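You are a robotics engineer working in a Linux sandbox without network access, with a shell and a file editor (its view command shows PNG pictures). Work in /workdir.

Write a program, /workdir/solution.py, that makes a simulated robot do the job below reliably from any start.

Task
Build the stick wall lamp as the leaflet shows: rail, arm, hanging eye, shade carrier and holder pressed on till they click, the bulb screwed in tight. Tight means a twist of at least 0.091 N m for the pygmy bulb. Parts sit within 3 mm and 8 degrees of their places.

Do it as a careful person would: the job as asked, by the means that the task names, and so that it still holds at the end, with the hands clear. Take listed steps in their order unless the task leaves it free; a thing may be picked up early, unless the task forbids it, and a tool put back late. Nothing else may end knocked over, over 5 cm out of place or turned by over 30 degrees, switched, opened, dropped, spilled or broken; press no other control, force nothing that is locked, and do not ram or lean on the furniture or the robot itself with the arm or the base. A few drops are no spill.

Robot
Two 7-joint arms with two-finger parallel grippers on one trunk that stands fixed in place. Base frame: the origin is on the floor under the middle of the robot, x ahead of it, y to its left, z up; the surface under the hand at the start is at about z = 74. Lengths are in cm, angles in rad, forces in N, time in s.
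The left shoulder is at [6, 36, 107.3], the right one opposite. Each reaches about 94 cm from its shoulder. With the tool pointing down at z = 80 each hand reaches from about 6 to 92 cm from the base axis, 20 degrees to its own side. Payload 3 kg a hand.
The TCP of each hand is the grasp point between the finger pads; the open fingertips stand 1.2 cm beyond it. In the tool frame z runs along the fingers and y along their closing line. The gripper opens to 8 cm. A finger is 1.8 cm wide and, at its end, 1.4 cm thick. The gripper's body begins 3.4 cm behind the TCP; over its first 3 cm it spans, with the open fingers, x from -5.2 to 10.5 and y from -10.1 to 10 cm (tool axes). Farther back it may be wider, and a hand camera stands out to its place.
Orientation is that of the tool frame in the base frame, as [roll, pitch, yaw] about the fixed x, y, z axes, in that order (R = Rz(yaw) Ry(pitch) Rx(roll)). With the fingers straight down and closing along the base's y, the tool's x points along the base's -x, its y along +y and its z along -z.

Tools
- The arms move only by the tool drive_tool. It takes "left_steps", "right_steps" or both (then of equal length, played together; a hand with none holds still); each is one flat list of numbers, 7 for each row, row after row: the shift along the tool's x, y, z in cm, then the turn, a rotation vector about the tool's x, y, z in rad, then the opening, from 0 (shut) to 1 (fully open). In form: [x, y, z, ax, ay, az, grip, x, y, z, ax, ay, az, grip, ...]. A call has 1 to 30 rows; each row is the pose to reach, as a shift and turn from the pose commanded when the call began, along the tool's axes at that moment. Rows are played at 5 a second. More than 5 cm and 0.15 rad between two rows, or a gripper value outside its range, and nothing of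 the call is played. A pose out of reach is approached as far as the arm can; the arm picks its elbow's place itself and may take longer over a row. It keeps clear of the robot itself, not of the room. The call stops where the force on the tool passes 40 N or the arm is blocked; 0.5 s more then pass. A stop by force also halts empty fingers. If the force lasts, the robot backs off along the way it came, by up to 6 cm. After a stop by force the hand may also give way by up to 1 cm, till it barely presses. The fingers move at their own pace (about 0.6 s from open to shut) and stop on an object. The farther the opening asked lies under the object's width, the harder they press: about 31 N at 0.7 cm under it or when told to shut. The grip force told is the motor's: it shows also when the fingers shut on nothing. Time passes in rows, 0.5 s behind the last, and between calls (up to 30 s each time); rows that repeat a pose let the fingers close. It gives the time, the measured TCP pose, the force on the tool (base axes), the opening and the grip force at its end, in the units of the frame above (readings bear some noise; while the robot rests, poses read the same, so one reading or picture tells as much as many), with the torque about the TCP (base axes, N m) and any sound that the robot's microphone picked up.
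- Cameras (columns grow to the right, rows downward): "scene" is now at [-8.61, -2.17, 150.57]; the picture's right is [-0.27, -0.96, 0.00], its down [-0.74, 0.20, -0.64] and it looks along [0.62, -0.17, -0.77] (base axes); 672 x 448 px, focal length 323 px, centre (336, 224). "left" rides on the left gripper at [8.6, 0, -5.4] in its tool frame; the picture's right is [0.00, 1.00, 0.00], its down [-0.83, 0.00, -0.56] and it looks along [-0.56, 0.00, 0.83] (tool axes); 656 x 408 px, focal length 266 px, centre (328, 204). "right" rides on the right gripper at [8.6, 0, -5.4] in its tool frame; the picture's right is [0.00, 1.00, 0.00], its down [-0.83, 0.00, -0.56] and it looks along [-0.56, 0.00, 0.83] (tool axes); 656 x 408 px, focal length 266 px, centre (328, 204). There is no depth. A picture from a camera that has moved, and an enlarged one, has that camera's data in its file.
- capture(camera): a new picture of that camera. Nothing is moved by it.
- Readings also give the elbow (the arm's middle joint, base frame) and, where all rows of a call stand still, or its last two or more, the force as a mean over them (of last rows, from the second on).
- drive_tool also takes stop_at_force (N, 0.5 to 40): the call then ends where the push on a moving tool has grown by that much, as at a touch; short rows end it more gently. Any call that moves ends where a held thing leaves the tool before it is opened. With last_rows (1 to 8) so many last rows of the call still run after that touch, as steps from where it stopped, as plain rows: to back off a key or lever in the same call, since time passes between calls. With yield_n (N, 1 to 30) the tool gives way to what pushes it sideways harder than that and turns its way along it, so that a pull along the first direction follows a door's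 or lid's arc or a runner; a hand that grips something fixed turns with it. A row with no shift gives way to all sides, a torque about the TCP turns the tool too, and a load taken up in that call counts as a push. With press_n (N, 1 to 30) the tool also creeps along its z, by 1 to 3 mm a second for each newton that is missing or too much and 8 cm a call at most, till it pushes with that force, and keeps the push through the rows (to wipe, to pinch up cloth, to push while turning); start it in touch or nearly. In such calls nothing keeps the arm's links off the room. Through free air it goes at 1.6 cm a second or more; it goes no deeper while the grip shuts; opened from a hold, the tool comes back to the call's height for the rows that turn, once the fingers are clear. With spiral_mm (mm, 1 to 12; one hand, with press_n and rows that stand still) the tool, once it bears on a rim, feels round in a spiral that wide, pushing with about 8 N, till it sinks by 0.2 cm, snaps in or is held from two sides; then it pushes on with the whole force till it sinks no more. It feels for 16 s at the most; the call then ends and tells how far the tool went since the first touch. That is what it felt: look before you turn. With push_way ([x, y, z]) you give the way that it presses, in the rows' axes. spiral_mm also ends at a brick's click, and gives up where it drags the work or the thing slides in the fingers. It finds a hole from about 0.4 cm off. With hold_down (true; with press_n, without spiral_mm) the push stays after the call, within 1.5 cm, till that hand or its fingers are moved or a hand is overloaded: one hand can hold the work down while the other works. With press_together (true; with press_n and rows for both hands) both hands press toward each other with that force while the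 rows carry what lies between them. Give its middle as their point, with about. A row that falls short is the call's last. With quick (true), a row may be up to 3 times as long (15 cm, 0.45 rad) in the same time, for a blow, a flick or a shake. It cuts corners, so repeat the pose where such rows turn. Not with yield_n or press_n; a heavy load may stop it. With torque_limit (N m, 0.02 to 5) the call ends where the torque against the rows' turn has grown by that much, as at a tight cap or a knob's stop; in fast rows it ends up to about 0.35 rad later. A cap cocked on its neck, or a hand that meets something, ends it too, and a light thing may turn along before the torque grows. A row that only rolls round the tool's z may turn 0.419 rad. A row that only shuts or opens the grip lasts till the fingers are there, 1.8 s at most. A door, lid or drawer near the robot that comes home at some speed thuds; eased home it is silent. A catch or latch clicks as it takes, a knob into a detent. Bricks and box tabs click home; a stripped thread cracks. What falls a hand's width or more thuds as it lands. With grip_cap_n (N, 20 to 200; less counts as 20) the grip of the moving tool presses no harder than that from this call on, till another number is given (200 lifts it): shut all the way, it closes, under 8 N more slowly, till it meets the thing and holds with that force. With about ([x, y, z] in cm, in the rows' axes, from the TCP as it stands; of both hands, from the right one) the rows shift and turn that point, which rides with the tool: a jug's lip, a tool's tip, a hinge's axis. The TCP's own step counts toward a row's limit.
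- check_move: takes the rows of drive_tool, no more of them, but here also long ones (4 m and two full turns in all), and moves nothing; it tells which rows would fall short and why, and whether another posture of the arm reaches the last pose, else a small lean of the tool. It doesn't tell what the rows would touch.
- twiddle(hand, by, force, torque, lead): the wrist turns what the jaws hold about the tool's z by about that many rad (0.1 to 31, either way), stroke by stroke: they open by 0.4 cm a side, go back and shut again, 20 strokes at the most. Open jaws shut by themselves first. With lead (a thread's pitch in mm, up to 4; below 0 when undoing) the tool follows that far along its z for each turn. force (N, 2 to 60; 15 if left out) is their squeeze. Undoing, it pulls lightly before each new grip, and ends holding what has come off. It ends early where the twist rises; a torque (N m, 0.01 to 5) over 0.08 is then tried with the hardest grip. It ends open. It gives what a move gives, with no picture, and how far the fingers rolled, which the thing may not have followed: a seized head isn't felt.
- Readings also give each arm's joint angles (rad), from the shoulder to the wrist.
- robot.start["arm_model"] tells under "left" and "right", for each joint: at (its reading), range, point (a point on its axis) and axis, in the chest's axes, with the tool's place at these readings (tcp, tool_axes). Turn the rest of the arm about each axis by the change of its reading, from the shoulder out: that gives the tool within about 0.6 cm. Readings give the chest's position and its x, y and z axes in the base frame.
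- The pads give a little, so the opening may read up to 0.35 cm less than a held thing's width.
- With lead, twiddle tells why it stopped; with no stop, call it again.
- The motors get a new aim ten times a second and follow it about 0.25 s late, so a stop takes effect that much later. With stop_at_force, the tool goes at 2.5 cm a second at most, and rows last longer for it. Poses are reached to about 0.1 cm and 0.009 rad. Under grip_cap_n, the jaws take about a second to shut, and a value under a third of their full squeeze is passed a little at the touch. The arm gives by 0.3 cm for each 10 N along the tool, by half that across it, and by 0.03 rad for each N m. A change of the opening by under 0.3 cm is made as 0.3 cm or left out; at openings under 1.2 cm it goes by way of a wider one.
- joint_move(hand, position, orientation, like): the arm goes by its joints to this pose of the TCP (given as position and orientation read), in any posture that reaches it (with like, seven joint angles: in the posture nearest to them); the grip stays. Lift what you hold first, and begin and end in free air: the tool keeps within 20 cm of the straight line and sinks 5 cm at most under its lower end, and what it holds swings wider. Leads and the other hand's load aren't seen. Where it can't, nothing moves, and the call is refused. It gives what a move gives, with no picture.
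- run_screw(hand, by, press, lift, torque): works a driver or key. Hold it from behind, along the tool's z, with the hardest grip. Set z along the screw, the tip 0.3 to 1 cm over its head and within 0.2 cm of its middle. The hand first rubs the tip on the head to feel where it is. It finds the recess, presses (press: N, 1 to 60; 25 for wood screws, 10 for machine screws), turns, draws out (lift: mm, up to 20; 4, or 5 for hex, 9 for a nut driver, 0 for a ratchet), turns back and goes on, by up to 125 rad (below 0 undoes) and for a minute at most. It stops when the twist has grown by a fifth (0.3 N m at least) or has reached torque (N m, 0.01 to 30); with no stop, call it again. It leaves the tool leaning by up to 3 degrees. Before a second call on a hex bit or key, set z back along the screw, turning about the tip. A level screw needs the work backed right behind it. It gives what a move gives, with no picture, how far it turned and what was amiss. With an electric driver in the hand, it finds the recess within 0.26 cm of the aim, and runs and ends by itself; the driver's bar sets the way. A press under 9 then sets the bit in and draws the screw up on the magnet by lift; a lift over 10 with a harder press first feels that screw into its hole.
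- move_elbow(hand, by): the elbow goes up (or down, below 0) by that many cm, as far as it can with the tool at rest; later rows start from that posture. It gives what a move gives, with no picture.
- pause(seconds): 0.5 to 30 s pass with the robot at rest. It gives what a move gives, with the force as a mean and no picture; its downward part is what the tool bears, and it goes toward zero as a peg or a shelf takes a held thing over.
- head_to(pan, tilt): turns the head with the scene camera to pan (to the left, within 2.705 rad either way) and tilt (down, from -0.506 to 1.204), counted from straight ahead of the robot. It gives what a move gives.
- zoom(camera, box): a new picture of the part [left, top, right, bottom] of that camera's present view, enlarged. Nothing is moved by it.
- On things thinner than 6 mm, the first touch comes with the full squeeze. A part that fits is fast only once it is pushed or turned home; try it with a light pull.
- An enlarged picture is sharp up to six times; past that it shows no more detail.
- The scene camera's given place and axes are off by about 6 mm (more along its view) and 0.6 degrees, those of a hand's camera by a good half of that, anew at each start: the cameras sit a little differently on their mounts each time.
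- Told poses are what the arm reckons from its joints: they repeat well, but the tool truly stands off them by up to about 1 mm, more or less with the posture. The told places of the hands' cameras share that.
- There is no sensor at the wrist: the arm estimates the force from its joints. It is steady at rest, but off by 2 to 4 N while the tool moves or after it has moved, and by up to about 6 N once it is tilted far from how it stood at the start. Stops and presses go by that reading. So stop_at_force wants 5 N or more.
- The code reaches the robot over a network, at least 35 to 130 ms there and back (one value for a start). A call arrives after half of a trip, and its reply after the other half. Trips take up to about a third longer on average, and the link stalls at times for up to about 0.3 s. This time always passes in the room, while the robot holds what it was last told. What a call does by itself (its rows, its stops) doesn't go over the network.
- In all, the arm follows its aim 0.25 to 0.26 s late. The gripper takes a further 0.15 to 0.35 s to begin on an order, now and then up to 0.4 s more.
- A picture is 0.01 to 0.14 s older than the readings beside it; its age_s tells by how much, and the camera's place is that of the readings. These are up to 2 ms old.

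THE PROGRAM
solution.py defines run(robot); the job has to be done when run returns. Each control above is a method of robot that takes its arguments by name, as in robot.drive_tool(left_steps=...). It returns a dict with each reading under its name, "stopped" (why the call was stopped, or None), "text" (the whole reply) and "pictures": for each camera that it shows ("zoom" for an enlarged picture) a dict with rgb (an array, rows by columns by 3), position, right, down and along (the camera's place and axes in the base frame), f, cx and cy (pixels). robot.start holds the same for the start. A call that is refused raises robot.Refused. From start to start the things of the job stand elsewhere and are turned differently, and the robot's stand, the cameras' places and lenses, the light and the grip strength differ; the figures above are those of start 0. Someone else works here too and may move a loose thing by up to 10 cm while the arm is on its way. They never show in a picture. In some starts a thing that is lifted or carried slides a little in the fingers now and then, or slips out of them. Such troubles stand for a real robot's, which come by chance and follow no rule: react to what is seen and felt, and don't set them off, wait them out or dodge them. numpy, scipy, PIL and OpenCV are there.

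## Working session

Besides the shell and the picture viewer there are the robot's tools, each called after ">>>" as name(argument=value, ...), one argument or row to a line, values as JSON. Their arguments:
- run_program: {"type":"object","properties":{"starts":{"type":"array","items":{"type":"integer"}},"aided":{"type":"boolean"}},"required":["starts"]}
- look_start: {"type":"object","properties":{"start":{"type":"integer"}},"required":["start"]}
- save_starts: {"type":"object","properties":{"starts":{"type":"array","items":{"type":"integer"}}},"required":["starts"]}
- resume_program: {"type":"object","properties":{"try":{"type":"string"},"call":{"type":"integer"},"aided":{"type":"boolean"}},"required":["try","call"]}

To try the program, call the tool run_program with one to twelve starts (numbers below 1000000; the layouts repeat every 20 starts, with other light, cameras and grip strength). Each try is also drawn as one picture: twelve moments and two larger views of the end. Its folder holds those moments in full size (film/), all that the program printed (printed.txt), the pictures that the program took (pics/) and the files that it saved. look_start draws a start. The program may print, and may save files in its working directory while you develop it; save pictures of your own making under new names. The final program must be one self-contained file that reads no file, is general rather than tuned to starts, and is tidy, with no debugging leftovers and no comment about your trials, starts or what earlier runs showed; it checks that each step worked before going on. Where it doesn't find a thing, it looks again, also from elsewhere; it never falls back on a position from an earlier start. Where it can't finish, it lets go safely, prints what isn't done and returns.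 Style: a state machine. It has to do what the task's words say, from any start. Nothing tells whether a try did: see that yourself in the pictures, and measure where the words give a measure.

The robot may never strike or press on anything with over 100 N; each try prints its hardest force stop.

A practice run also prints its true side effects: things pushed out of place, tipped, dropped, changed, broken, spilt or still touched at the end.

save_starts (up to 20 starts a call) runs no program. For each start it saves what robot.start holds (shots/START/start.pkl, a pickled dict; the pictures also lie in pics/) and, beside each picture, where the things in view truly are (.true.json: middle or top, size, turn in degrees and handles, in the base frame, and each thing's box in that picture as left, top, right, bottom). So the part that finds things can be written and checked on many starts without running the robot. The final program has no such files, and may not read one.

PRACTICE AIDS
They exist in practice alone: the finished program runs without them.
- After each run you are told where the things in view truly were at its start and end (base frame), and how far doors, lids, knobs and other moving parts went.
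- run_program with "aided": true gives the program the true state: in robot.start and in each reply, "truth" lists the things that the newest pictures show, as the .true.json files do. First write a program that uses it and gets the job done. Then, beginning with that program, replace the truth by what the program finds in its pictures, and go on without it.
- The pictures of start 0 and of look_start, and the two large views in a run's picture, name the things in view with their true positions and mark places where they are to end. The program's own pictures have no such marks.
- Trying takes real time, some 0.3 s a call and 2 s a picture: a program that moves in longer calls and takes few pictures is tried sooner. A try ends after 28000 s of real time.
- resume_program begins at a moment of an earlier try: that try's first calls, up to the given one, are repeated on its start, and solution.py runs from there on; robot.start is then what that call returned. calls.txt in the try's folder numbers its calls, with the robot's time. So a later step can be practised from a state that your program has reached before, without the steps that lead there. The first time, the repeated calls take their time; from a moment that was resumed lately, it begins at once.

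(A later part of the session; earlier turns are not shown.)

```bash
cd /workdir && cat src/d_fallen.py src/d_scene.py src/e_plan.py
```

```text
# ---------------------------------------------------------------------------- parts that lie any way up

FREE_PLAY = (1, 1, 1, 0.3, 0.3, 0.3)


def odd_spots(views, bodies, plate, radius, near, keep=6):
    """Places on the board, the plate or the table where something shows that is none of the bodies."""
    xs, ys = span(BOARD[0] + 14, 0.4), span(BOARD[1] + 12, 0.4)
    points = lattice(xs, ys, [0.0])
    outside = (np.abs(points[:, :2]) - BOARD).max(1)
    off_plate = (np.abs(apply(inverse(plate), points)[:, :2]) - PLATE.shape.high[:2]).max(1)
    points[:, 2] = np.select([outside > 0, off_plate < 0], [-BOARD_THICKNESS, 0.6], 0)
    slab = [apply(plate, PLATE.shape.source[2][0])]
    solids = [apply(body.pose, c) for body in bodies for c in body.shape.corners if np.ptp(c[:, 1]) < 10]
    total, count = np.zeros(len(points)), np.zeros(len(points))
    for view in views:
        def at(image, shift=(0, 0, 0)):
            return view.sample(image.astype(np.float32), view.project(points + shift)[0].reshape(len(xs), -1, 2)).ravel()

        pixels, depth = view.project(points)
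        known = view.shows(pixels) & (depth > 3) & (depth < 50) & (at(view.covered(solids, 3)) < 0.5)
        for blocker in view.blockers:
            known &= ~blocker.shape.hides(*(apply(inverse(blocker.pose), p) for p in (points, view.camera[:3, 3])))
        light = np.log(cv2.GaussianBlur(view.rgb.mean(2), (0, 0), 0.8) + 20)
        along, across = (np.abs(at(light, 0.2 * way) - at(light, -0.2 * way)) for way in (plate[:3, 1], plate[:3, 0]))
        bare = (outside < -0.4) & (at(view.covered(slab, 3)) < 0.5)
        odd = np.select([bare, off_plate < -0.7, outside > 2.0],
                        [1 - at(view.green(), 0.3 * Z), np.clip(along / 0.12 - 0.3, 0, 1),
                         0.7 * np.clip(np.hypot(along, across) / 0.15 - 0.3, 0, 1)], np.nan)
        known &= ~np.isnan(odd)
        total[known] += odd[known]
        count[known] += 1
    odd = ndimage.gaussian_filter((total / np.maximum(count, 2)).reshape(len(xs), -1), 1.0) ** 2
    merit = ndimage.gaussian_filter(odd, 0.4 * radius / 0.4).ravel()
    merit /= 1 + (np.linalg.norm(points[:, :2] - near[:2], axis=1) / 20) ** 2
    picture_of('odd', odd)
    spots = []
    for _ in range(keep):
        spots.append(points[merit.argmax()])
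        merit[np.linalg.norm(points - spots[-1], axis=1) < max(4.0, radius)] = 0
    return spots


def best_twin(views, body, fixed):
    """The best fit among the poses in which the body fills nearly the same box."""
    shape = body.shape
    size, middle = shape.high - shape.low, pose(shape.middle)
    trials = [Body(shape, body.pose @ middle @ pose(turn=turn.as_rotvec()) @ inverse(middle), FREE_PLAY)
              for turn in Rotation.create_group("O") if np.abs(np.abs(turn.apply(size)) - size).max() < 0.2]
    for trial in trials:
        refine(views, [trial], fixed, (0.2, 0.12, 0.08, 0.05))
    return max(trials, key=lambda trial: trial.evidence)


def overlaps(body, others):
    """Whether a good part of the body would lie inside other things."""
    shape = body.shape
    core = apply(body.pose, [(c + 2 * corners.mean(0)) / 3 for corners in shape.corners for c in corners])
    inside = (np.abs(core[:, :2]) < BOARD).all(1) & (core[:, 2] < -0.1) | (core[:, 2] < -BOARD_THICKNESS)
    for other in others:
        inside |= other.shape.distance(apply(inverse(other.pose), core)) < -0.05
    return inside.mean() > 0.3


def find_fallen(views, kind, spot, reach, fixed):
    """The best fit of a part that lies about a spot: its outline from above first, then its height and lean."""
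    def steepness(view):
        eye = view.camera[:3, 3]
        hidden = any(b.shape.hides(*(apply(inverse(b.pose), p) for p in ([spot + 3 * Z], eye)))[0] for b in fixed)
        return unit(eye - spot)[2] - hidden

    shape, top = kind.shape, max(views, key=steepness)
    shifts = lattice(span(reach, 0.25), span(reach, 0.25), *[[0]] * 4)
    outlines = []
    for up in kind.rests:
        rest = aligning(up, Z) @ pose(-shape.middle)
        rest = raised(rest, -apply(rest, np.vstack(shape.corners))[:, 2].min())
        found = []
        for yaw in np.linspace(0, 2 * PI, int(13 * shape.radius), endpoint=False):
            found += search([top], Body(shape, flat(*spot, yaw) @ rest, axes=pose(spot)), shifts, 0.2, keep=2)
        outlines += sorted(found, key=lambda outline: -outline[0])[:12]
    step = 0.4 / shape.radius
    leans = lattice([0], [0], span(1.25, 0.25), span(0.4, step), span(0.4, step), [0])
    starts = []
    for _, at in outlines:
        middle = apply(at, shape.middle)
        sight = pose(middle) @ aligning(Z, top.camera[:3, 3] - middle)
        starts += search(views, Body(shape, at, axes=sight), leans, 0.2, fixed, keep=1)
    fits = [Body(shape, at, FREE_PLAY) for _, at in sorted(starts, key=lambda start: -start[0])]
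    fits = [fit for fit in fits if not overlaps(fit, fixed)][:10]
    for fit in fits:
        refine(views, [fit], fixed, (0.35, 0.25, 0.15, 0.1, 0.06))
    return max((fit for fit in fits if not overlaps(fit, fixed)), key=lambda fit: fit.evidence, default=None)


# ---------------------------------------------------------------------------- what is known of the work

GROUND = Shape(blanks=[box(-37, 37, -15, 15, -3, 0), box(-90, 90, -60, 60, -9, -BOARD_THICKNESS)])
LEAFLET = Shape(blanks=[np.vstack([box(-60, 60, 0, 40, -2, -2), box(-60, 60, 8.4, 40, 26, 26)])])    # wherever it stands


@dataclass(eq=False)
class Item:
    """A part that lies about, on its stand or not."""
    kind: Kind
    pose: np.ndarray
    stored: bool

    def body(self):
        return Body(self.kind.stored if self.stored else self.kind.shape, self.pose)

    def fitted(self, views, reach, fixed=()):
        return fit_level(views, self.body().shape, self.pose, reach, min(0.4, PI / self.kind.turns), fixed)


@dataclass(eq=False)
class Scene:
    plate: np.ndarray = None                       # the pose of the back plate
    lamp: Shape = PLATE.shape                      # the plate with all that is on it
    placed: dict = field(default_factory=dict)     # for the steps that are done, the part's pose on the plate
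    items: list = field(default_factory=list)
    stands: list = field(default_factory=list)     # the stands that are empty
    last_seen: np.ndarray = field(default_factory=lambda: np.zeros(3))

    @property
    def undone(self):
        return [step for step in range(len(STEPS)) if step not in self.placed]

    @property
    def kind(self):
        return STEPS[self.undone[0]][0]

    @property
    def home(self):
        return self.plate @ pose(STEPS[self.undone[0]][1])

    def homes(self):
        return [self.home @ flat(0, 0, 0, 2 * PI * k / self.kind.turns) for k in range(self.kind.turns)]

    def nearest_home(self, at):
        return min(self.homes(), key=lambda home: apart(home, at)[1])

    def built(self, steps):
        """The plate with the parts of these steps.  Braces may lean, so their edges are left out."""
        groups = [list(group) for group in PLATE.shape.source]
        for step in steps:
            kind = STEPS[step][0]
            more = [[apply(self.placed[step], solid) for solid in group] for group in kind.shape.source]
            for group, added in zip(groups, ([], [], more[0], []) if kind is BRACE else more):
                group += added
        return Shape(*groups)

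    def note(self, step, at):
        """Notes where a step's part sits on the plate, or with None that it does not."""
        self.placed = {k: m for k, m in {**self.placed, step: at}.items() if m is not None}
        self.lamp = self.built(self.placed)

    def lacks(self, kind):
        """Whether a part of this kind is neither on the lamp nor known to lie about."""
        return sum(STEPS[step][0] is kind for step in self.undone) > sum(item.kind is kind for item in self.items)

    def remove(self, item):
        self.items.remove(item)
        self.last_seen = item.pose[:3, 3]
        if item.stored:
            self.stands.append(Body(Shape(blanks=item.kind.stand), item.pose))

    def bodies(self, but=None):
        bodies = [item.body() for item in self.items if item is not but] + self.stands
        if but is not None and but.stored:
            bodies.append(Body(Shape(blanks=but.kind.stand), but.pose))
        return bodies + ([] if self.plate is None else [Body(self.lamp, self.plate)])

    def obstacles(self, but=None):
        """The bodies with the board, the table and the leaflet, which stands behind the board and all parts."""
        behind = max([BOARD[1] + 1, *(apply(item.pose, item.kind.shape.wire)[:, 1].max() + 1 for item in self.items)])
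        return [Body(GROUND, np.eye(4)), Body(LEAFLET, flat(0, behind)), *self.bodies(but)]

    def fit_lamp(self, views, reach, about, fixed=(), shape=None):
        """The lamp's best fit to the views, which show it about the given point, and farther off if need be."""
        level = flat(*self.plate[:2, 3], 0, yaw_of(self.plate))
        lamp = Body(shape or self.lamp, level, (1, 1, 0.1, 0.003, 0.003, 0.2), pose(about))
        best = locate(views, lamp, (reach, reach, 0, 0, 0, reach / 8), fixed)
        if best.support < 0.5:
            best = max(best, locate(views, lamp, (1.5, 1.5, 0, 0, 0, 0.15), fixed), key=lambda fit: fit.evidence)
        return best

    def fit_region(self):
        """Points that bound what has to be seen to fit the present part."""
        r = self.kind.sight
        return apply(self.home, box(-4, 3, -2, 2, 0, 11) if self.kind is ARM else box(-r, r, -r / 2, r / 2, -1, 3.5))


def clearance(shape, at, bodies, limit):
    """How far a shape at a pose keeps from the bodies, up to a limit; zero or less if it meets one."""
    for body in bodies:
        there = inverse(body.pose) @ at
        if np.linalg.norm(apply(there, shape.middle) - body.shape.middle) < shape.radius + body.shape.radius + limit:
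            limit = body.shape.nearest(apply(there, shape.wire), limit)
            if limit > 0:
                limit = shape.nearest(apply(inverse(there), body.shape.wire), limit)
            if limit <= 0:
                break
    return limit
# ---------------------------------------------------------------------------- choosing grasps

STAND_OFF = 13.0     # from how far a hand comes straight in to a part that the other one holds


@dataclass(eq=False)
class Grasp:
    pose: np.ndarray     # the tool in the part's frame
    width: float         # the fingers' gap on the part
    opening: float       # their gap before
    cost: float = 0.0


@dataclass(eq=False)
class Hold:
    """A hand that has the part in a grasp, with the part at a pose."""
    hand: Hand
    grasp: Grasp
    at: np.ndarray
    cost: float = 0.0

    @property
    def tool(self):
        return self.at @ self.grasp.pose


@dataclass(eq=False)
class Plan:
    """How a part is picked up and put in; if the hands differ, where one gives it to the other.

    Without a seat the part is only laid where there is more room."""
    pick: Hold
    seat: Hold = None
    meeting: np.ndarray = None


def closing_lines(item):
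    """Directions across a round part's axis, the first of them level."""
    up = item.pose[2, :3]
    first = np.arctan2(up[0], -up[1]) if abs(up[2]) < 0.98 else PI / 2
    return [np.array([np.cos(t), np.sin(t), 0]) for t in first + np.arange(8) * PI / 8]


def fitting_grasps(item):
    """The grasps in which a part can be put into its place."""
    kind = item.kind
    first = np.arctan2(*closing_lines(item)[0][1::-1]) - PI / 2 if kind.round else 0.0
    grasps = []
    for (rank, (x, y, z)), k, lean in itertools.product(enumerate(kind.grips), range(kind.sides), span(kind.lean, 0.15)):
        lowest = 0.25 + 0.92 * abs(np.sin(lean)) + 1.2 * np.cos(lean)       # the fingertips stay over the part's foot
        tool = tool_pose((x, y, max(z, lowest)), first + 2 * PI * k / kind.sides, lean)
        cost = 1.5 * abs(lean) + 2 * lean ** 2 + 2.5 * (rank > 0)
        grasps.append(Grasp(tool, kind.width, min(OPEN, kind.width + 2 * kind.room), cost))
    return grasps


def other_grasps(item):
    """Grasps from above at those of the part's pinches that lie about level."""
    shape, up = item.kind.shape, item.pose[2, :3]
    outline = shape.at[::max(1, len(shape.at) // 300)]
    grasps = []
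    pinches = [(point, side * unit(np.array(line, float)), width) for point, given, width in item.kind.pinches
               for line in (closing_lines(item) if given is None else [given]) for side in (1, -1)]
    for point, line, width in pinches:
        if abs(line @ up) > 0.6:
            continue
        for lean, aside, depth in itertools.product(span(0.9, 0.3), (0, 0.5, -0.5), (0, 0.45, 0.8, 1.05)):
            tool = axes_at(point, line, -up) @ pose(turn=lean * Y) @ pose((aside, 0, -depth))
            local = apply(inverse(tool), outline)
            beside = (np.abs(local[:, 0]) < 1.1) & (local[:, 2] < 1.2) & (np.abs(local[:, 1]) > width / 2 + 0.2)
            if not beside.any() and PALM.nearest(local, 0.3) >= 0.3:
                cost = 1 + 1.5 * depth ** 2 + abs(aside)
                grasps += [Grasp(tool, width, min(OPEN, width + spare), cost + 1 / spare) for spare in (1.2, 0.6)]
    return grasps


def tightness(grasp, way, bodies):
    """A cost for how closely the open hand passes things at these tool poses; infinite if it would meet them.

    The fingertips may come down to what the part lies on."""
    room = 1.5
    for tool in way:
        if clearance(fingers_shape(grasp.opening), raised(tool, 0.22), bodies, 0.2) < 0.14:
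            return np.inf
        room = clearance(PALM, tool, bodies, room)
        if room < 0.25:
            return np.inf
    return 3 * (1.5 - room)


def feasible(holds, way, bodies):
    """Those of the holds that have room along a way and are within reach, cheapest first."""
    costs = {}
    for hold in holds:
        key = (hold.grasp.opening, *hold.tool.round(2).ravel())
        if key not in costs:
            costs[key] = tightness(hold.grasp, way(hold.tool), bodies)
        hold.cost += hold.grasp.cost + costs[key] + 0.25 * abs(hold.hand.swing(hold.tool) - 0.8)
    for hand in {hold.hand for hold in holds}:
        mine = [hold for hold in holds if hold.hand is hand and hold.cost < np.inf]
        for hold, strain in zip(mine, hand.strain([hold.tool for hold in mine])):
            hold.cost += 0.3 * strain
    return sorted((hold for hold in holds if hold.cost < np.inf), key=lambda hold: hold.cost)


def picks(hands, item, grasps):
    bodies = hands[0].scene.obstacles(item)
    holds = [Hold(hand, grasp, item.pose, 2.0 * (hand.sign * item.pose[0, 3] > 0) + 2 * (1 + down))
             for grasp in grasps for down in [(item.pose @ grasp.pose)[2, 2]] if down < -0.45 for hand in hands]
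    return feasible(holds, lambda tool: [backed(tool, back) for back in (0, 2, 4.5)], bodies)


def seats(hands, item, grasps):
    scene = hands[0].scene
    homes = scene.homes()
    holds = [Hold(hand, grasp, min(homes, key=lambda home: abs(hand.swing(home @ grasp.pose) - 0.8)))
             for grasp in grasps for hand in hands]
    return feasible(holds, lambda tool: [raised(tool, up) for up in (0, 2, 4)], scene.obstacles(item))


def pass_each_other(a, b):
    """Whether either hand can come and go while the other holds the part."""
    if a.pose[:3, 2] @ b.pose[:3, 2] > 0.3:
        return False
    for moving, still in ((a, b), (b, a)):
        other = [Body(hand_shape(still.width), still.pose)]
        for back in (0, 1.5, 3, 6, 9):
            if clearance(hand_shape(moving.opening), backed(moving.pose, back), other, 0.3) < 0.25:
                return False
    return True


def meetings(giver, taker, shape):
    """Poses of the part over the board at which both hands hold it with ease, the best first."""
    turns = Rotation.random(1500, random_state=0).as_matrix()
    giving, taking = (turns @ hold.grasp.pose[:3, 2] for hold in (giver, taker))
    uncrossed = giver.hand.sign * unit(giving - taking)[:, 0] > 0.5
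    turns = turns[(giving[:, 2] < 0.1) & (taking[:, 2] < 0.1) & uncrossed]
    places = lattice((-17, -4, 15), (-7,), (15, 22, 32))
    poses = np.tile(np.eye(4), (len(places), len(turns), 1, 1))
    poses[..., :3, :3] = turns
    poses[..., :3, 3] = places[:, None] - turns @ shape.middle
    poses = poses.reshape(-1, 4, 4)
    if not len(poses):
        return
    solved = [hold.hand.solve(poses @ hold.grasp.pose) for hold in (giver, taker)]
    cost = solved[0][1] + solved[1][1] + 0.15 * poses[:, 2, 3]
    bodies = giver.hand.scene.obstacles()

    def has_room(hold, angles, at):
        tools = [backed(at @ hold.grasp.pose, back) for back in (0, STAND_OFF / 2, STAND_OFF)]
        joints = apply(inverse(hold.hand.board), hold.hand.arm.forward(angles[None])[2][0, 3:])
        return (all(clearance(hand_shape(OPEN), tool, bodies, 3) >= 3 for tool in tools)
                and not any(body.near(joints, 9) for body in bodies) and hold.hand.strain(tools[-1:])[0] < np.inf)

    for k in np.argsort(cost)[:min(150, np.isfinite(cost).sum())]:
        if all(has_room(hold, angles[k], poses[k]) for hold, (angles, _) in zip((giver, taker), solved)):
            yield poses[k]


def direct_plans(picking, seating):
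    by_grasp = {(seat.hand, seat.grasp): seat for seat in seating}
    plans = [Plan(pick, by_grasp[pick.hand, pick.grasp]) for pick in picking if (pick.hand, pick.grasp) in by_grasp]
    return sorted(plans, key=lambda plan: plan.pick.cost + plan.seat.cost + 0.4 * apart(plan.pick.at, plan.seat.at)[1])


def relay_plans(picking, seating, shape):
    """Plans in which one hand picks the part up and the other takes it over."""
    pairs = sorted(((pick, seat) for pick in picking for seat in seating if pick.hand is not seat.hand),
                   key=lambda pair: pair[0].cost + pair[1].cost)
    passing = (pair for pair in pairs[:20000] if pass_each_other(pair[0].grasp, pair[1].grasp))
    for pick, seat in itertools.islice(passing, 12):
        for meeting in itertools.islice(meetings(pick, seat, shape), 2):
            yield Plan(pick, seat, meeting)


def plans(hands, item):
    """The ways to go on with a part, the simplest first."""
    fitting = fitting_grasps(item)
    picking, seating = picks(hands, item, fitting), seats(hands, item, fitting)
    yield from direct_plans(picking, seating)[:12]
    picking = sorted(picking + picks(hands, item, other_grasps(item)), key=lambda pick: pick.cost)
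    yield from relay_plans(picking, seating, item.kind.shape)
    yield from map(Plan, picking[:12])


def open_places(hand, attitude):
    """Holds in which a hand lays what it has on the board: upright, else as given, else any way that it rests."""
    scene, shape = hand.scene, hand.load.shape
    grasp = Grasp(inverse(hand.load.pose), hand.gap, min(OPEN, round(hand.gap, 1) + 0.8))
    attitudes = [(np.eye(4), 3 if scene.kind is BULB else -1), (attitude, 0)]
    attitudes += [(aligning(up, Z), 2) for up in scene.kind.rests[1:]]
    holds, bodies = [], scene.bodies()
    for x, y in lattice(span(28, 4), np.arange(-9, 7, 3)):
        for (turned, cost), yaw in itertools.product(attitudes, np.arange(8) * PI / 4):
            at = flat(0, 0, 0, yaw) @ turned
            at = pose(np.r_[x, y, 0] - apply(at, shape.middle)) @ at
            at = raised(at, -apply(at, shape.wire)[:, 2].min())
            hold = Hold(hand, grasp, at, cost + 0.1 * apart(at, hand.held)[0])
            if hold.tool[2, 2] < -0.45 and abs(hand.swing(hold.tool) - 0.8) < 1.2:
                room = clearance(shape, at, bodies, min(6.0, (BOARD + 1 - np.abs(apply(at, shape.wire)[:, :2])).min()))
                hold.cost -= room
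                holds += [hold] * (room > 2.5)
    return feasible(holds, lambda tool: [backed(tool, back) for back in (0, 4, 8)], scene.obstacles())
```

```bash
cd /workdir && cat src/e_hand.py
```

```text
# ---------------------------------------------------------------------------- the hands

DOWN = pose(turn=(0, PI, 0))
OPEN = 8.0


class Trouble(Exception):
    """Something did not go as planned."""


def tool_pose(point, yaw, pitch=0.0):
    """Fingers down, the camera looking along the yaw; pitch swings the camera's sight downward."""
    return flat(*point, yaw) @ pose(turn=(0, pitch, 0)) @ DOWN


class Link:
    """The robot's controls, with the newest readings and the number of joints that were heard to click and still hold."""

    def __init__(self, robot):
        self.robot, self.readings, self.clicks = robot, dict(robot.start), 0

    def __call__(self, control, **arguments):
        try:
            reply = getattr(self.robot, control)(**arguments)
        except self.robot.Refused as refusal:
            raise Trouble(f"{control} was refused: {refusal}") from refusal
        if "left_position" in reply:
            self.readings = reply
        heard = str(reply.get("heard"))
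        self.clicks += heard.count("snap") - heard.count("pop")
        return reply

    def settle(self):
        self("pause", seconds=0.6)


class Arm:
    """An arm's joints, to tell which poses (in the base frame) it holds with ease."""

    def __init__(self, start, side):
        model = start["arm_model"][side]
        chest = axes_at(start["chest position"], *unit(np.array(start["chest axes"])[1:]))
        self.rest = np.array(model["at"])
        self.axes, self.points = unit(np.array(model["axis"]) @ chest[:3, :3].T), apply(chest, model["point"])
        self.tool = chest @ axes_at(model["tcp"], *unit(np.array(model["tool_axes"])[1:]))
        self.low, self.high = np.array(model["range"]).T + [[0.04], [-0.04]]
        self.low[3] = 0.5       # the arm never stretches quite straight
        self.easy = np.r_[self.rest[:6], (self.low[6] + self.high[6]) / 2]

    def forward(self, angles):
        """For rows of joint angles: the tool's poses, and the joints' axes and places."""
        m, step = np.tile(np.eye(4), (2, len(angles), 1, 1))
        axes, points = [], []
        for axis, point, turn in zip(self.axes, self.points, (angles - self.rest).T):
            axes.append(m[:, :3, :3] @ axis)
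            points.append(m[:, :3, :3] @ point + m[:, :3, 3])
            step[:, :3, :3] = Rotation.from_rotvec(np.outer(turn, axis)).as_matrix()
            step[:, :3, 3] = point - step[:, :3, :3] @ point
            m = m @ step
        return m @ self.tool, np.stack(axes, 1), np.stack(points, 1)

    def solve(self, goals):
        """Joint angles for the goals, and their strain: about 1 at ease, infinite out of reach."""
        angles = np.tile(self.easy, (len(goals), 1))
        for weight in np.r_[np.full(30, 0.1), np.zeros(8)]:
            tools, axes, points = self.forward(angles)
            turn = Rotation.from_matrix(goals[:, :3, :3] @ tools[:, :3, :3].transpose(0, 2, 1)).as_rotvec()
            miss = np.c_[(goals - tools)[:, :3, 3] / 30, turn][..., None]
            rates = np.concatenate([np.cross(axes, tools[:, None, :3, 3] - points) / 30, axes], 2)
            tight = np.exp((self.low - angles) / 0.25) - np.exp((angles - self.high) / 0.25)
            pull = weight * (0.5 * (self.easy - angles) + 3 * tight)[..., None]
            back = rates.transpose(0, 2, 1)
            step = (pull + rates @ np.linalg.solve(back @ rates + 0.003 * np.eye(6), miss - back @ pull))[..., 0]
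            step /= np.maximum(1, np.abs(step).max(1, keepdims=True) / 0.3)
            angles = (angles + step).clip(self.low, self.high)
        strain = 4 * np.abs(tight).sum(1) + 0.15 * ((angles - self.easy) ** 2).sum(1)
        return angles, np.where(np.abs(miss).max((1, 2)) < 0.01, strain, np.inf)


class Hand:
    def __init__(self, link, side, scene):
        self.link, self.side, self.scene = link, side, scene
        self.arm = Arm(link.readings, side)
        self.sign = 1 if side == "left" else -1
        self.partner = None
        self.board = np.eye(4)       # the board in the base frame, as this arm reckons
        self.offset = np.eye(4)      # the camera's true pose against its told one
        self.aim = self.reading()    # the pose last commanded, in the base frame
        self.opening = self.gap
        self.load = None             # what it holds, as a body in the tool frame
        picture = link.readings["pictures"][side]
        self.mount = inverse(self.aim) @ camera_pose(picture)
        self.lens = {key: picture[key] for key in ("rgb", "f", "cx", "cy")}

    # ---- readings

    def reading(self):
        m = pose(self.link.readings[self.side + "_position"])
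        m[:3, :3] = Rotation.from_euler("xyz", self.link.readings[self.side + "_orientation"]).as_matrix()
        return m

    @property
    def tool(self):
        return inverse(self.board) @ self.reading()

    @property
    def held(self):
        """The pose of what it holds."""
        return self.tool @ self.load.pose

    @property
    def gap(self):
        return self.link.readings[self.side + "_finger_gap"]

    @property
    def angles(self):
        return np.array(self.link.readings[self.side + "_joint angles"])

    @property
    def cramped(self):
        """Whether the wrist is rolled far over or nearly straight."""
        return abs(self.angles[4]) > 1.4 or self.angles[5] < 0.3

    @property
    def push(self):
        """The force with which the tool bears down."""
        return self.link.readings[self.side + "_force"][2]

    @property
    def shape(self):
        return hand_shape(round(self.gap, 1))

    @property
    def parking(self):
        return inverse(self.board) @ tool_pose((50, 33 * self.sign, 108), -0.6 * self.sign)

    def bodies(self):
        """The hand and what it holds."""
        return [Body(self.shape, self.tool), *([Body(self.load.shape, self.held)] if self.load else [])]

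    def swing(self, tool):
        """The tool's yaw from this hand's middle posture, counted outward."""
        middle = PI / 2 - 0.6 * self.sign
        across = tool[:3, 1]
        return -self.sign * ((np.arctan2(-across[0], across[1]) - middle + PI) % (2 * PI) - PI)

    def solve(self, goals):
        return self.arm.solve(self.board @ np.reshape(goals, (-1, 4, 4)))

    def strain(self, goals):
        return self.solve(goals)[1] if len(goals) else np.zeros(0)

    # ---- plain moves

    def rows(self, steps):
        return [float(x) for step in steps for x in (*step, np.clip(self.opening / OPEN, 0, 1))]

    def play(self, steps, **options):
        """Plays rows, given as vectors from the commanded pose, and keeps track of that pose."""
        reply = self.link("drive_tool", **{self.side + "_steps": self.rows(steps)}, **options)
        self.aim = self.reading() if reply["stopped"] else self.aim @ from_vector(steps[-1])
        if self.load and ("left the tool" in str(reply["stopped"]) or self.gap < 0.08):
            self.scene.last_seen, self.load = self.held[:3, 3], None
            raise Trouble(f"the {self.scene.kind.name} slipped out of the {self.side} hand")
        return reply

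    def move(self, goal, speed=3.0, **options):
        """Goes straight to a pose, gently at both ends, at about `speed` cm a row."""
        while True:
            way = to_vector(inverse(self.aim) @ self.board @ goal)
            count = max(1, int(np.ceil(max(np.linalg.norm(way[:3]) / speed, np.linalg.norm(way[3:]) / 0.09))))
            shares = (1 - np.cos(np.linspace(0, PI, min(count, 29) + 2)[1:])) / 2 * min(1, 29 / count)
            reply = self.play(np.outer(shares, way), **options)
            if reply["stopped"] or count <= 29:
                break
        distance, angle = apart(self.aim, self.reading())
        self.aim = between(self.aim, self.reading(), 1.0 if distance > 0.15 or angle > 0.015 else 0.3)
        return reply

    def go(self, goal, speed=3.0):
        """A move through free air, which has to arrive."""
        for _ in range(2):
            stopped = self.move(goal, speed)["stopped"]
            distance, angle = apart(self.tool, goal)
            if stopped:
                raise Trouble(f"the {self.side} hand was stopped: {stopped}")
            if distance < 0.3 and angle < 0.03:
                return
        raise Trouble(f"the {self.side} hand fell short by {distance:.1f} cm and {angle:.2f} rad")

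    def feel(self, shift, force, pace=0.25):
        """Shifts the tool along the board's axes till it meets the force.  Tells whether it did."""
        way = np.r_[(inverse(self.aim) @ self.board)[:3, :3] @ shift, 0, 0, 0]
        count = int(np.clip(np.ceil(np.linalg.norm(shift) / pace), 1, 30))
        return bool(self.play(np.outer(np.arange(1, count + 1) / count, way), stop_at_force=force)["stopped"])

    def creep(self, goal):
        """Goes the last bit of a way by feel.  Tells how far short of the goal it met something twice."""
        for _ in range(2):
            if not self.feel(goal[:3, 3] - self.tool[:3, 3], 8, 0.4):
                return 0.0
        return apart(goal, self.tool)[0]

    def relax(self):
        """Takes back whatever the tool is pushed beyond where it stands."""
        if apart(self.aim, self.reading())[0] > 0.15:
            self.play(np.outer((0.4, 0.8, 1), to_vector(inverse(self.aim) @ self.reading())))

    def set_gap(self, gap, squeeze=200):
        self.opening = min(gap, OPEN)
        self.play(np.zeros((2, 6)), grip_cap_n=squeeze)

    def let_go(self, room=0.4):
        self.load = None
        self.set_gap(self.gap + 2 * room)

    def reaches(self, *goals):
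        steps = [to_vector(inverse(self.aim) @ self.board @ goal) for goal in goals]
        reply = self.link("check_move", **{self.side + "_steps": self.rows(steps)})
        return not reply.get(self.side + " hand would fall short")

    # ---- ways round the things on the board

    def room(self, tool, limit):
        """How far the hand and its load would keep from the things about and the other hand, up to a limit."""
        obstacles, partner = self.scene.obstacles(), self.partner.bodies()
        for shape, at in [(self.shape, tool), *([(self.load.shape, tool @ self.load.pose)] if self.load else [])]:
            limit = min(clearance(shape, at, obstacles, limit), clearance(shape, at, partner, limit + 1) - 1)
        return limit

    def free(self, stops, least=None):
        """Whether it keeps the least distance on straight ways between the stops, or else comes hardly any nearer."""
        least = min(self.room(stops[0], 0.5) - 0.1, 0.4) if least is None else least
        for a, b in zip(stops, stops[1:]):
            length, done = np.dot(apart(a, b), (1, 18)) + 1e-6, 0.0
            while done < 1:
                done = min(1, done + max(0.5, self.room(between(a, b, done), max(least, 0) + 3) - least) / length)
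                if self.room(between(a, b, done), max(least, 0) + 0.1) <= least:
                    return False
        return True

    def exits(self):
        """Poses nearby to which the way is free, beginning with its own."""
        tool, out = self.tool, flat(-8 * self.sign, 0)
        nearby = [tool, backed(tool, 7), out @ tool, raised(tool, 7), flat(0, -7) @ tool, out @ backed(tool, 12)]
        return (stop for stop in nearby if self.free([tool, stop]))

    def routes(self, goal, margin):
        """Stops on ways up, across and down, each as low as the things about allow."""
        halfway = []
        if apart(self.tool, goal)[1] > 1.5:
            middle = (self.angles + self.solve(goal)[0]) / 2
            halfway = [inverse(self.board) @ self.arm.forward(middle)[0][0]]
        entries = [entry for entry in (goal, backed(goal, 7)) if self.free([raised(entry, 12), entry, goal], 0.3)]
        for start, entry in ((start, entry) for start in self.exits() for entry in entries[:1]):
            for height in np.arange(max(start[2, 3], entry[2, 3]), 50, 1.5):
                stops = [raised(end, height - end[2, 3]) for end in (start, *halfway, entry)]
                if halfway:
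                    stops[1][:3, 3] = (stops[0] + stops[2])[:3, 3] / 2
                if self.room(stops[0], margin + 0.1) > margin and self.free(stops, margin):
                    if self.free([start, stops[0]]) and self.free([stops[-1], entry], 0.3):
                        yield [start, *stops, entry, goal]
                    break

    def follow(self, stops):
        for stop in stops:
            if apart(stop, self.tool)[0] > 0.3 or apart(stop, self.tool)[1] > 0.02:
                self.go(stop, 2.0 if apart(stop, stops[-1])[0] < 0.1 else 3.0)

    def travel_to_any(self, goals, margin=2.0, insist=False):
        """Goes to the first of the goals that can be reached, and tells which that is; else None.

        If it insists, the other hand has to make way."""
        goals = list(goals)
        roll, bend = self.angles[4:6]
        for goal in goals if abs(roll) < PI / 2 or bend > 0.1 else ():
            if len(goals) == 1 or self.strain([goal])[0] < np.inf:
                for stops in itertools.islice(self.routes(goal, margin), 3 if len(goals) == 1 else 1):
                    if self.reaches(*stops):
                        self.follow(stops)
                        return goal
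        if goals and insist and apart(self.partner.tool, self.partner.parking)[0] > 2:
            self.partner.park(insist=False)
        elif goals and self.cramped:
            self.unwind()
        else:
            return None
        return self.travel_to_any(goals, margin)

    def travel(self, goal, margin=2.0):
        if self.travel_to_any([goal], margin, insist=not self.partner.load) is None:
            raise Trouble(f"no free way for the {self.side} hand")

    def park(self, insist=True):
        """Goes high to its own side, in an easy posture."""
        if self.travel_to_any([self.parking], insist=insist) is None or self.cramped:
            self.unwind()

    def unwind(self):
        """Goes to its parking place by its joints, which frees a wrist that has flipped over or is at its end."""
        for stop in self.exits():
            if self.room(stop, 3.1) > 3 and self.reaches(stop):
                self.follow([stop])
                break
        start, end = self.angles, self.solve(self.parking)[0][0]
        least, shares = np.clip(self.room(self.tool, 3) - 0.5, 0.3, 2.5), np.linspace(0, 1, 13)[:, None]
        for spread, detour in zip(np.linspace(0, 0.7, 200), np.random.default_rng(0).normal(size=(200, 7))):
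            way = start + shares * (end - start) + np.interp(shares, (0, 0.25, 1), (0, spread, 0)) * detour
            tools = self.arm.forward(way)[0]
            if (way > self.arm.low)[1:].all() and (way < self.arm.high)[1:].all() and self.free(
                    [self.tool, *(inverse(self.board) @ tools[1:])], least):
                break
        else:
            raise Trouble(f"the {self.side} hand is shut in")
        log('unwind', self.side, start, spread, least)
        for angles, tool in zip(way[3::3], tools[3::3]):
            reply = self.link("joint_move", hand=self.side, position=tool[:3, 3].tolist(), like=angles.tolist(),
                              orientation=Rotation.from_matrix(tool[:3, :3]).as_euler("xyz").tolist())
            self.aim = self.reading()
            if reply["stopped"]:
                break
        if self.cramped:
            raise Trouble(f"the {self.side} wrist did not come free")

    # ---- the camera

    def facing(self, point, distance, yaw, pitch):
        """The tool pose at which the camera has the point in the middle of its picture."""
        tool = tool_pose((0, 0, 0), yaw, pitch)
        tool[:3, 3] = point - apply(tool @ self.mount, (0, 0, distance))
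        return tool

    def look_down_on(self, point, turn, pitch):
        """Takes the camera to a place high over a point, about as asked.  Tells whether there was one."""
        tallest = max([apply(b.pose, b.shape.bounds())[:, 2].max() for b in self.scene.bodies()], default=0)
        distance = 29 + max(0, tallest - 12)
        changes = ((0, 1), (0.2, 1), (0.2, 0.7), (0.4, 1), (0.4, 0.7), (-0.2, 1), (-0.2, 0.7))
        goals = [self.facing(point, distance, PI / 2 + turn * share * self.sign, pitch - less) for less, share in changes]
        if self.travel_to_any(goals) is None:
            return False
        self.link.settle()
        return True

    def view(self, picture):
        fingers = Body(Shape(blanks=palm_boxes()[:2] + finger_boxes(self.gap)), self.tool)
        return View(picture, inverse(self.board) @ camera_pose(picture) @ self.offset, [fingers, self.partner.bodies()[0]])

    def look(self, points):
        """An enlarged picture that takes in these points."""
        whole = View(self.lens, self.tool @ self.mount @ self.offset)
        pixels = whole.project(np.asarray(points, float))[0].clip(0, whole.size)
        half = whole.size / 2 * np.clip((np.ptp(pixels, axis=0) / whole.size).max(), 1 / 6, 1)
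        centre = ((pixels.min(0) + pixels.max(0)) / 2).clip(half, whole.size - half)
        corners = [int(round(x)) for x in (*(centre - half), *(centre + half))]
        return self.view(self.link("zoom", camera=self.side, box=corners)["pictures"]["zoom"])

    def look_round(self, points):
        """Enlarged pictures of the points from several sides."""
        return [self.look(points) for turn, pitch in ((0.0, 0.0), (0.9, 0.1), (-0.5, 0.6), (-1.5, 0.0))
                if self.look_down_on(points.mean(0), turn, pitch)]

    def scan(self):
        """Wide views of this hand's half of the board, which also calibrate its camera."""
        told, views, misfit = [], [], np.inf
        for x, turn, pitch in ((23, 0.0, 0.0), (23, 0.8, 0.15), (13, -0.5, 0.6), (18, -1.4, 0.1)):
            if self.look_down_on((-x * self.sign, 0, 0), turn, pitch):
                picture = self.link("capture", camera=self.side)["pictures"][self.side]
                view = self.view(picture)
                if register(view, rough=not views):
                    told.append(camera_pose(picture))
                    views.append(view)
                    self.board, self.offset, misfit = calibrate(told, [v.camera for v in views], self.board)
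        log('calib', self.side, len(views), to_vector(self.board), to_vector(self.offset), misfit)
        if len(views) < 3 or misfit > 12:
            raise Trouble("the board's grid was not made out")
        return views
```

```bash
cd /workdir && sed -n 1,300p src/f_job.py
```

```text
# ---------------------------------------------------------------------------- the job

PATIENCE = 8            # setbacks that are put up with in one step
BULB_STEP = [kind for kind, _ in STEPS].index(BULB)
BULB_TURN = 9.2         # how far it turns till it is tight
BULB_PITCH = 2.8        # of its thread, in mm
BULB_TWIST = 0.2        # N m, with a margin over what counts as tight


class Job:
    """The state machine.  Each state is a method that returns the next one."""

    def __init__(self, robot):
        self.link, self.scene = Link(robot), Scene()
        self.hands = [Hand(self.link, side, self.scene) for side in ("left", "right")]
        self.hands[0].partner, self.hands[1].partner = self.hands[::-1]
        self.worker = self.hands[0]
        self.item = self.plan = None
        self.views = []                       # the newest wide views
        self.missed = []                      # tool poses at which the present part was not got
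        self.setbacks = [0] * (len(STEPS) + 1)
        self.rounds = 0                       # attempts at what is being done just now
        self.clicks = 0                       # those heard before the present part came to its place
        self.screwed, self.tight = 0.0, False

    def run(self):
        state = self.survey
        while state:
            try:
                state = state()
            except (Trouble, ValueError, LookupError) as trouble:
                print(f"Setback: {trouble}")
                self.setbacks[len(self.scene.placed)] += 1
                state = self.recover if self.troubles <= PATIENCE else self.give_up

    # ---- helpers

    @property
    def kind(self):
        return self.scene.kind

    @property
    def troubles(self):
        return self.setbacks[len(self.scene.placed)]

    def once_more(self, limit, reason):
        self.rounds += 1
        if self.rounds > limit:
            self.rounds = 0
            raise Trouble(reason)

    def sight_board(self):
        return find_board(self.link("capture", camera="scene")["pictures"]["scene"])

    def scan(self):
        self.views = []
        for hand in self.hands:
            if not hand.load:
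                hand.partner.park()
                self.views += hand.scan()

    def find_lamp(self, volume):
        found = max(find_standing(self.views, volume, self.scene.lamp, 0, (0, PI)), key=lambda f: f[0], default=None)
        if found is None:
            raise Trouble("the back plate was not found")
        self.scene.plate = found[1].pose

    def post(self, hand, region, busy=()):
        """Takes a hand to its own side of a region, to watch it, clear of the other one at these poses."""
        spot = region.mean(0)
        others = [Body(hand_shape(OPEN), tool) for tool in busy]
        rise = 0.45 if spot[2] < 8 else 0.22
        asides = np.roll((0.55, 0.35, 0.8, 0.2), -self.troubles)
        goals = [hand.facing(spot, distance, PI / 2 - hand.sign * (PI / 2 - aside), rise + lift - 0.97)
                 for distance, aside, lift in itertools.product((25, 30, 34), asides, (0, 0.2))]
        obstacles = self.scene.obstacles()
        free = [goal for goal in goals
                if clearance(hand.shape, goal, obstacles, 2.7) >= 2.7 and clearance(hand.shape, goal, others, 4.2) >= 4.2]
        return hand.travel_to_any(free) is not None

    def grip(self, hand, grasp, at):
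        """Closes the fingers on the part, which they centre and square between them."""
        hand.set_gap(0, self.kind.squeeze)
        log('gap', hand.gap, 'for', grasp.width)
        if hand.gap < 0.08 or abs(hand.gap - grasp.width) > 0.3:
            raise Trouble(f"the fingers did not close on the {self.kind.name}")
        off = to_vector(inverse(hand.tool) @ at @ grasp.pose) * (1, 0, 1, 0, 1, 0)
        hand.load = Body(self.kind.shape, from_vector(off) @ inverse(grasp.pose))
        self.worker = hand

    def onward(self):
        """The state that goes on with the part in hand."""
        seat = self.plan.seat
        return self.set_down if seat is None else self.carry if seat.hand is self.worker else self.hand_over

    def next_task(self):
        loose = BULB_STEP in self.scene.placed and not self.tight
        return self.steady if loose else self.approach if self.scene.undone else self.review

    def twist(self, by):
        """Turns the bulb.  Tells whether it was the twist that ended this."""
        hand = self.worker
        reply = self.link("twiddle", hand=hand.side, by=by, force=15, torque=BULB_TWIST, lead=np.sign(by) * BULB_PITCH)
        log('twiddle', reply['stopped'], reply['fingers rolled'], reply['strokes'], hand.tool[:3, 3], self.link.readings['left_force'], self.link.readings['right_force'])
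        hand.aim, hand.opening = hand.reading(), hand.gap
        self.screwed = max(0.0, self.screwed + np.sign(by) * abs(reply["fingers rolled"]))
        return "twist" in str(reply["stopped"])

    def look_at(self, points):
        self.link.settle()
        return self.worker.look(points), self.worker.partner.look(points)

    def fit_lamp(self, views, about, fixed, shape=None):
        """Fits the lamp, and lays the second view to the first by it."""
        lamp = self.scene.fit_lamp(views, 0.6, about, fixed, shape)
        views[1].play = (0.15, 0.15, 0.15, 0.003, 0.003, 0.003)
        refine(views, [lamp], fixed, (0.25, 0.15, 0.1))
        views[1].play = (0,) * 6
        return lamp

    def fit_load(self, views, fixed):
        """Fits the held part, which may have slid and swung between the fingers, and spun if it is round."""
        kind, tool, held = self.kind, self.worker.tool, self.worker.held
        axes = axes_at(tool[:3, 3], tool[:3, 1], (held if kind.round else tool)[:3, 2])
        play = (1, 0.1, 1, 0.01 if kind.round else 0.004, 0.3, 0.3 if kind in (HOLDER, SHADE) else 0.003)
        body = Body(kind.shape, held, play, axes)
        best = locate(views, body, (0.6, 0, 0.6, 0, 0.12, 0), fixed)
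        if best.support < 0.55:
            best = max(best, locate(views, body, (1.5, 0, 1.5, 0, 0.6, 0), fixed), key=lambda fit: fit.evidence)
        if kind is HOLDER:
            best = locate(views, best, (0, 0, 0, 0, 0, PI / 4), fixed)
        return best

    def measure(self):
        """Finds where the held part and the lamp are, from the pictures of both hands."""
        hand, scene = self.worker, self.scene
        foot = apply(hand.held, hand.load.shape.bounds().clip(None, (9, 9, 4)))
        views = self.look_at(np.vstack([scene.fit_region(), foot]))
        lamp = self.fit_lamp(views, scene.home[:3, 3], [Body(hand.load.shape, hand.held)])
        held = self.fit_load(views, [lamp])
        views[1].play = (0.05, 0.05, 0.05, 0.002, 0.002, 0.002)
        refine(views, [lamp, held], (), (0.1, 0.07, 0.05))
        show(self.kind.name, views, [lamp, held])
        log('measure: slid', to_vector(inverse(hand.tool) @ held.pose @ inverse(hand.load.pose)), 'sup %.2f/%.0f' % (held.support, held.seen), 'lamp', to_vector(lamp.pose), 'sup %.2f/%.0f' % (lamp.support, lamp.seen))
        if min(held.support, lamp.support) < SURE:
            raise Trouble(f"the {self.kind.name} and the lamp were not both made out")
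        hand.load.pose, scene.plate = inverse(hand.tool) @ held.pose, lamp.pose

    def seat_pose(self):
        """The tool pose that has the held part in its place."""
        seat = self.plan.seat
        homes = [home @ inverse(self.worker.load.pose) for home in self.scene.homes()]
        return min(homes, key=lambda tool: apart(tool, seat.tool)[1])

    def offset(self):
        """Where the held part stands from its place."""
        held = self.worker.held
        return to_vector(inverse(self.scene.nearest_home(held)) @ held)

    def note_placed(self, at):
        scene = self.scene
        step = scene.undone[0]
        scene.note(step, inverse(scene.plate) @ scene.nearest_home(at))
        self.rounds = 0
        return step

    def inspect(self, views, steps):
        """How far the parts of these steps stand from their places; None for one that does not show there."""
        scene = self.scene
        rest = scene.built(set(scene.placed) - set(steps))
        parts = [Body(STEPS[step][0].shape, scene.plate @ scene.placed[step]) for step in steps]
        lamp = self.fit_lamp(views, parts[0].pose[:3, 3], parts, rest)
        if lamp.support < SURE:
            raise Trouble("the lamp was not made out")
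        scene.plate = lamp.pose
        homes = [scene.plate @ scene.placed[step] for step in steps]
        parts = [Body(part.shape, home, (0.3, 0.1, 0.5, 0.1, 0.05, 0.03), home) for part, home in zip(parts, homes)]
        for k, step in enumerate(steps):
            ranges = (0.2, 0, 0.4, 0.18, 0, 0) if STEPS[step][0] is BRACE else (0.2, 0.2, 0.8, 0, 0, 0)
            parts[k] = locate(views, parts[k], ranges, [lamp, *parts[:k], *parts[k + 1:]])
        show('inspect', views, [lamp, *parts])
        log('inspect', *[(to_vector(inverse(h) @ p.pose), '%.2f/%.0f' % (p.support, p.seen)) for h, p in zip(homes, parts)], 'lamp', to_vector(lamp.pose)[[0, 1, 5]], '%.2f' % lamp.support)
        return [to_vector(inverse(home) @ part.pose) if part.support > SURE else None for home, part in zip(homes, parts)]

    def undo(self, step):
        self.scene.last_seen = apply(self.scene.plate, STEPS[step][1])
        self.scene.note(step, None)
        raise Trouble(f"the {STEPS[step][0].name} does not sit in its place")

    def withdraw(self, hand):
        """Takes a hand back by feel till it is clear of the things and of the other hand."""
        hand.relax()
        if not hand.load and hand.opening < hand.gap - 0.1:
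            hand.let_go()
        for _ in range(5):
            if hand.room(hand.tool, 2) >= 2:
                break
            hand.move(raised(hand.tool, 3) if hand.load else backed(hand.tool, 3), 1.0, stop_at_force=12)

    # ---- states: finding things

    def survey(self):
        """Finds the board, calibrates the hand cameras, and finds the plate and the parts on their stands."""
        board = self.sight_board()
        for pan in (0.0, -0.5, 0.5):
            if board is None:
                self.link("head_to", pan=pan, tilt=0.85)
                board = self.sight_board()
        if board is None:
            for hand in self.hands:
                hand.move(inverse(hand.board) @ pose((-4, 5 * hand.sign, 5)) @ hand.reading(), stop_at_force=10)
            raise Trouble("the board was not found")
        for hand in self.hands:
            hand.board = board
        self.scan()
        scene, volume = self.scene, carve(self.views)
        self.find_lamp(volume)
        found = [(merit, Item(kind, fit.pose, True)) for kind in dict(STEPS) for merit, fit in
                 find_standing(self.views, volume, kind.stored, kind.stand_z, (0, PI) if kind.turns == 1 else (0,))]
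        for _, item in sorted(found, key=lambda option: -option[0]):
            if scene.lacks(item.kind) and not any(body.near(apply(item.pose, [item.kind.shape.middle]), 1) for body in scene.bodies()):
                scene.items.append(item)
        return self.approach

    def recover(self):
        """Frees the hands from whatever they were at."""
        self.link.settle()
        if self.scene.plate is None:
            return self.survey
        for hand in sorted(self.hands, key=lambda hand: hand.load is not None):
            self.withdraw(hand)
        return self.search

    def search(self):
        """Looks the board over again, and forgets the parts that are not where they were."""
        scene, board = self.scene, self.sight_board()
        if board is not None and apart(board, self.worker.board)[0] > 3:
            for hand in self.hands:
                hand.board = board
        self.scan()
        lamp = scene.fit_lamp(self.views, 1.0, scene.plate[:3, 3])
        log('search: lamp', to_vector(lamp.pose), '%.2f' % lamp.support)
        if lamp.support > SURE + 0.1:
            scene.plate = lamp.pose
        else:
            self.find_lamp(carve(self.views))
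        if self.worker.load:
            if self.troubles > PATIENCE / 2:
                self.plan.seat = None
            return self.onward()
        for item in list(scene.items):
            fit = item.fitted(self.views, 0.5, scene.bodies(item)[-1:])
            log('  ', item.kind.name, '%.2f/%.0f' % (fit.support, fit.seen), to_vector(inverse(item.pose) @ fit.pose))
            if item.stored and fit.support > SURE:
                item.pose = fit.pose
            else:
                scene.remove(item)
        return self.next_task()

    def hunt(self):
        """Looks closely wherever the missing part may lie, from where it was last seen outward."""
        scene, kind = self.scene, self.kind
        radius, bodies, best = kind.shape.radius, scene.bodies(), None
        spots = odd_spots(self.views, bodies, scene.plate, radius, scene.last_seen)
        if np.linalg.norm((scene.last_seen - scene.home[:3, 3])[:2]) < 3:
            spots.insert(0, scene.home[:3, 3])
        log('hunt', kind.name, scene.last_seen, np.array(spots).round(1).tolist())
        for spot in spots:
            hand, reach = self.hands[int(spot[0] > 0)], max(3.0, 0.7 * radius)
            hand.partner.park()
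            views = hand.look_round(spot + square(radius + 0.7 * reach, 0, radius))
            dump('hunt', views)
            fit = find_fallen(views, kind, spot, reach, bodies) if len(views) > 1 else None
            log('  spot', spot, len(views), fit and (to_vector(fit.pose), '%.2f/%.0f' % (fit.support, fit.seen)))
            if fit is None or fit.support < CHANCE:
                continue
            views += hand.look_round(apply(fit.pose, kind.shape.bounds(0.7)))
            fit = best_twin(views, fit, bodies)
            show('hunt', views[-3:], [fit])
            log('  closer', to_vector(fit.pose), '%.2f/%.0f' % (fit.support, fit.seen))
            if fit.support > SURE and (best is None or fit.evidence > best.evidence):
                best = fit
            if best and best.support > 0.55:
                break
        if best is None:
            raise Trouble(f"the {kind.name} was not found")
        if kind is SHADE and best.pose[2, 2] < 0:
            best.pose = best.pose @ pose(2 * kind.shape.middle, PI * X)
        distance, angle = apart(scene.nearest_home(best.pose), best.pose)
        if not kind.clicks and distance < (0.5 if kind is BULB else 0.2) and angle < (0.3 if kind is BULB else 0.07):
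            self.note_placed(best.pose)
            return self.review if kind is BRACE else self.next_task()
        scene.items.append(Item(kind, best.pose, False))
        return self.approach

    # ---- states: taking a part

    def approach(self):
        """Chooses how to take the next part, goes before it and looks at it closely."""
        scene, kind = self.scene, self.kind
```

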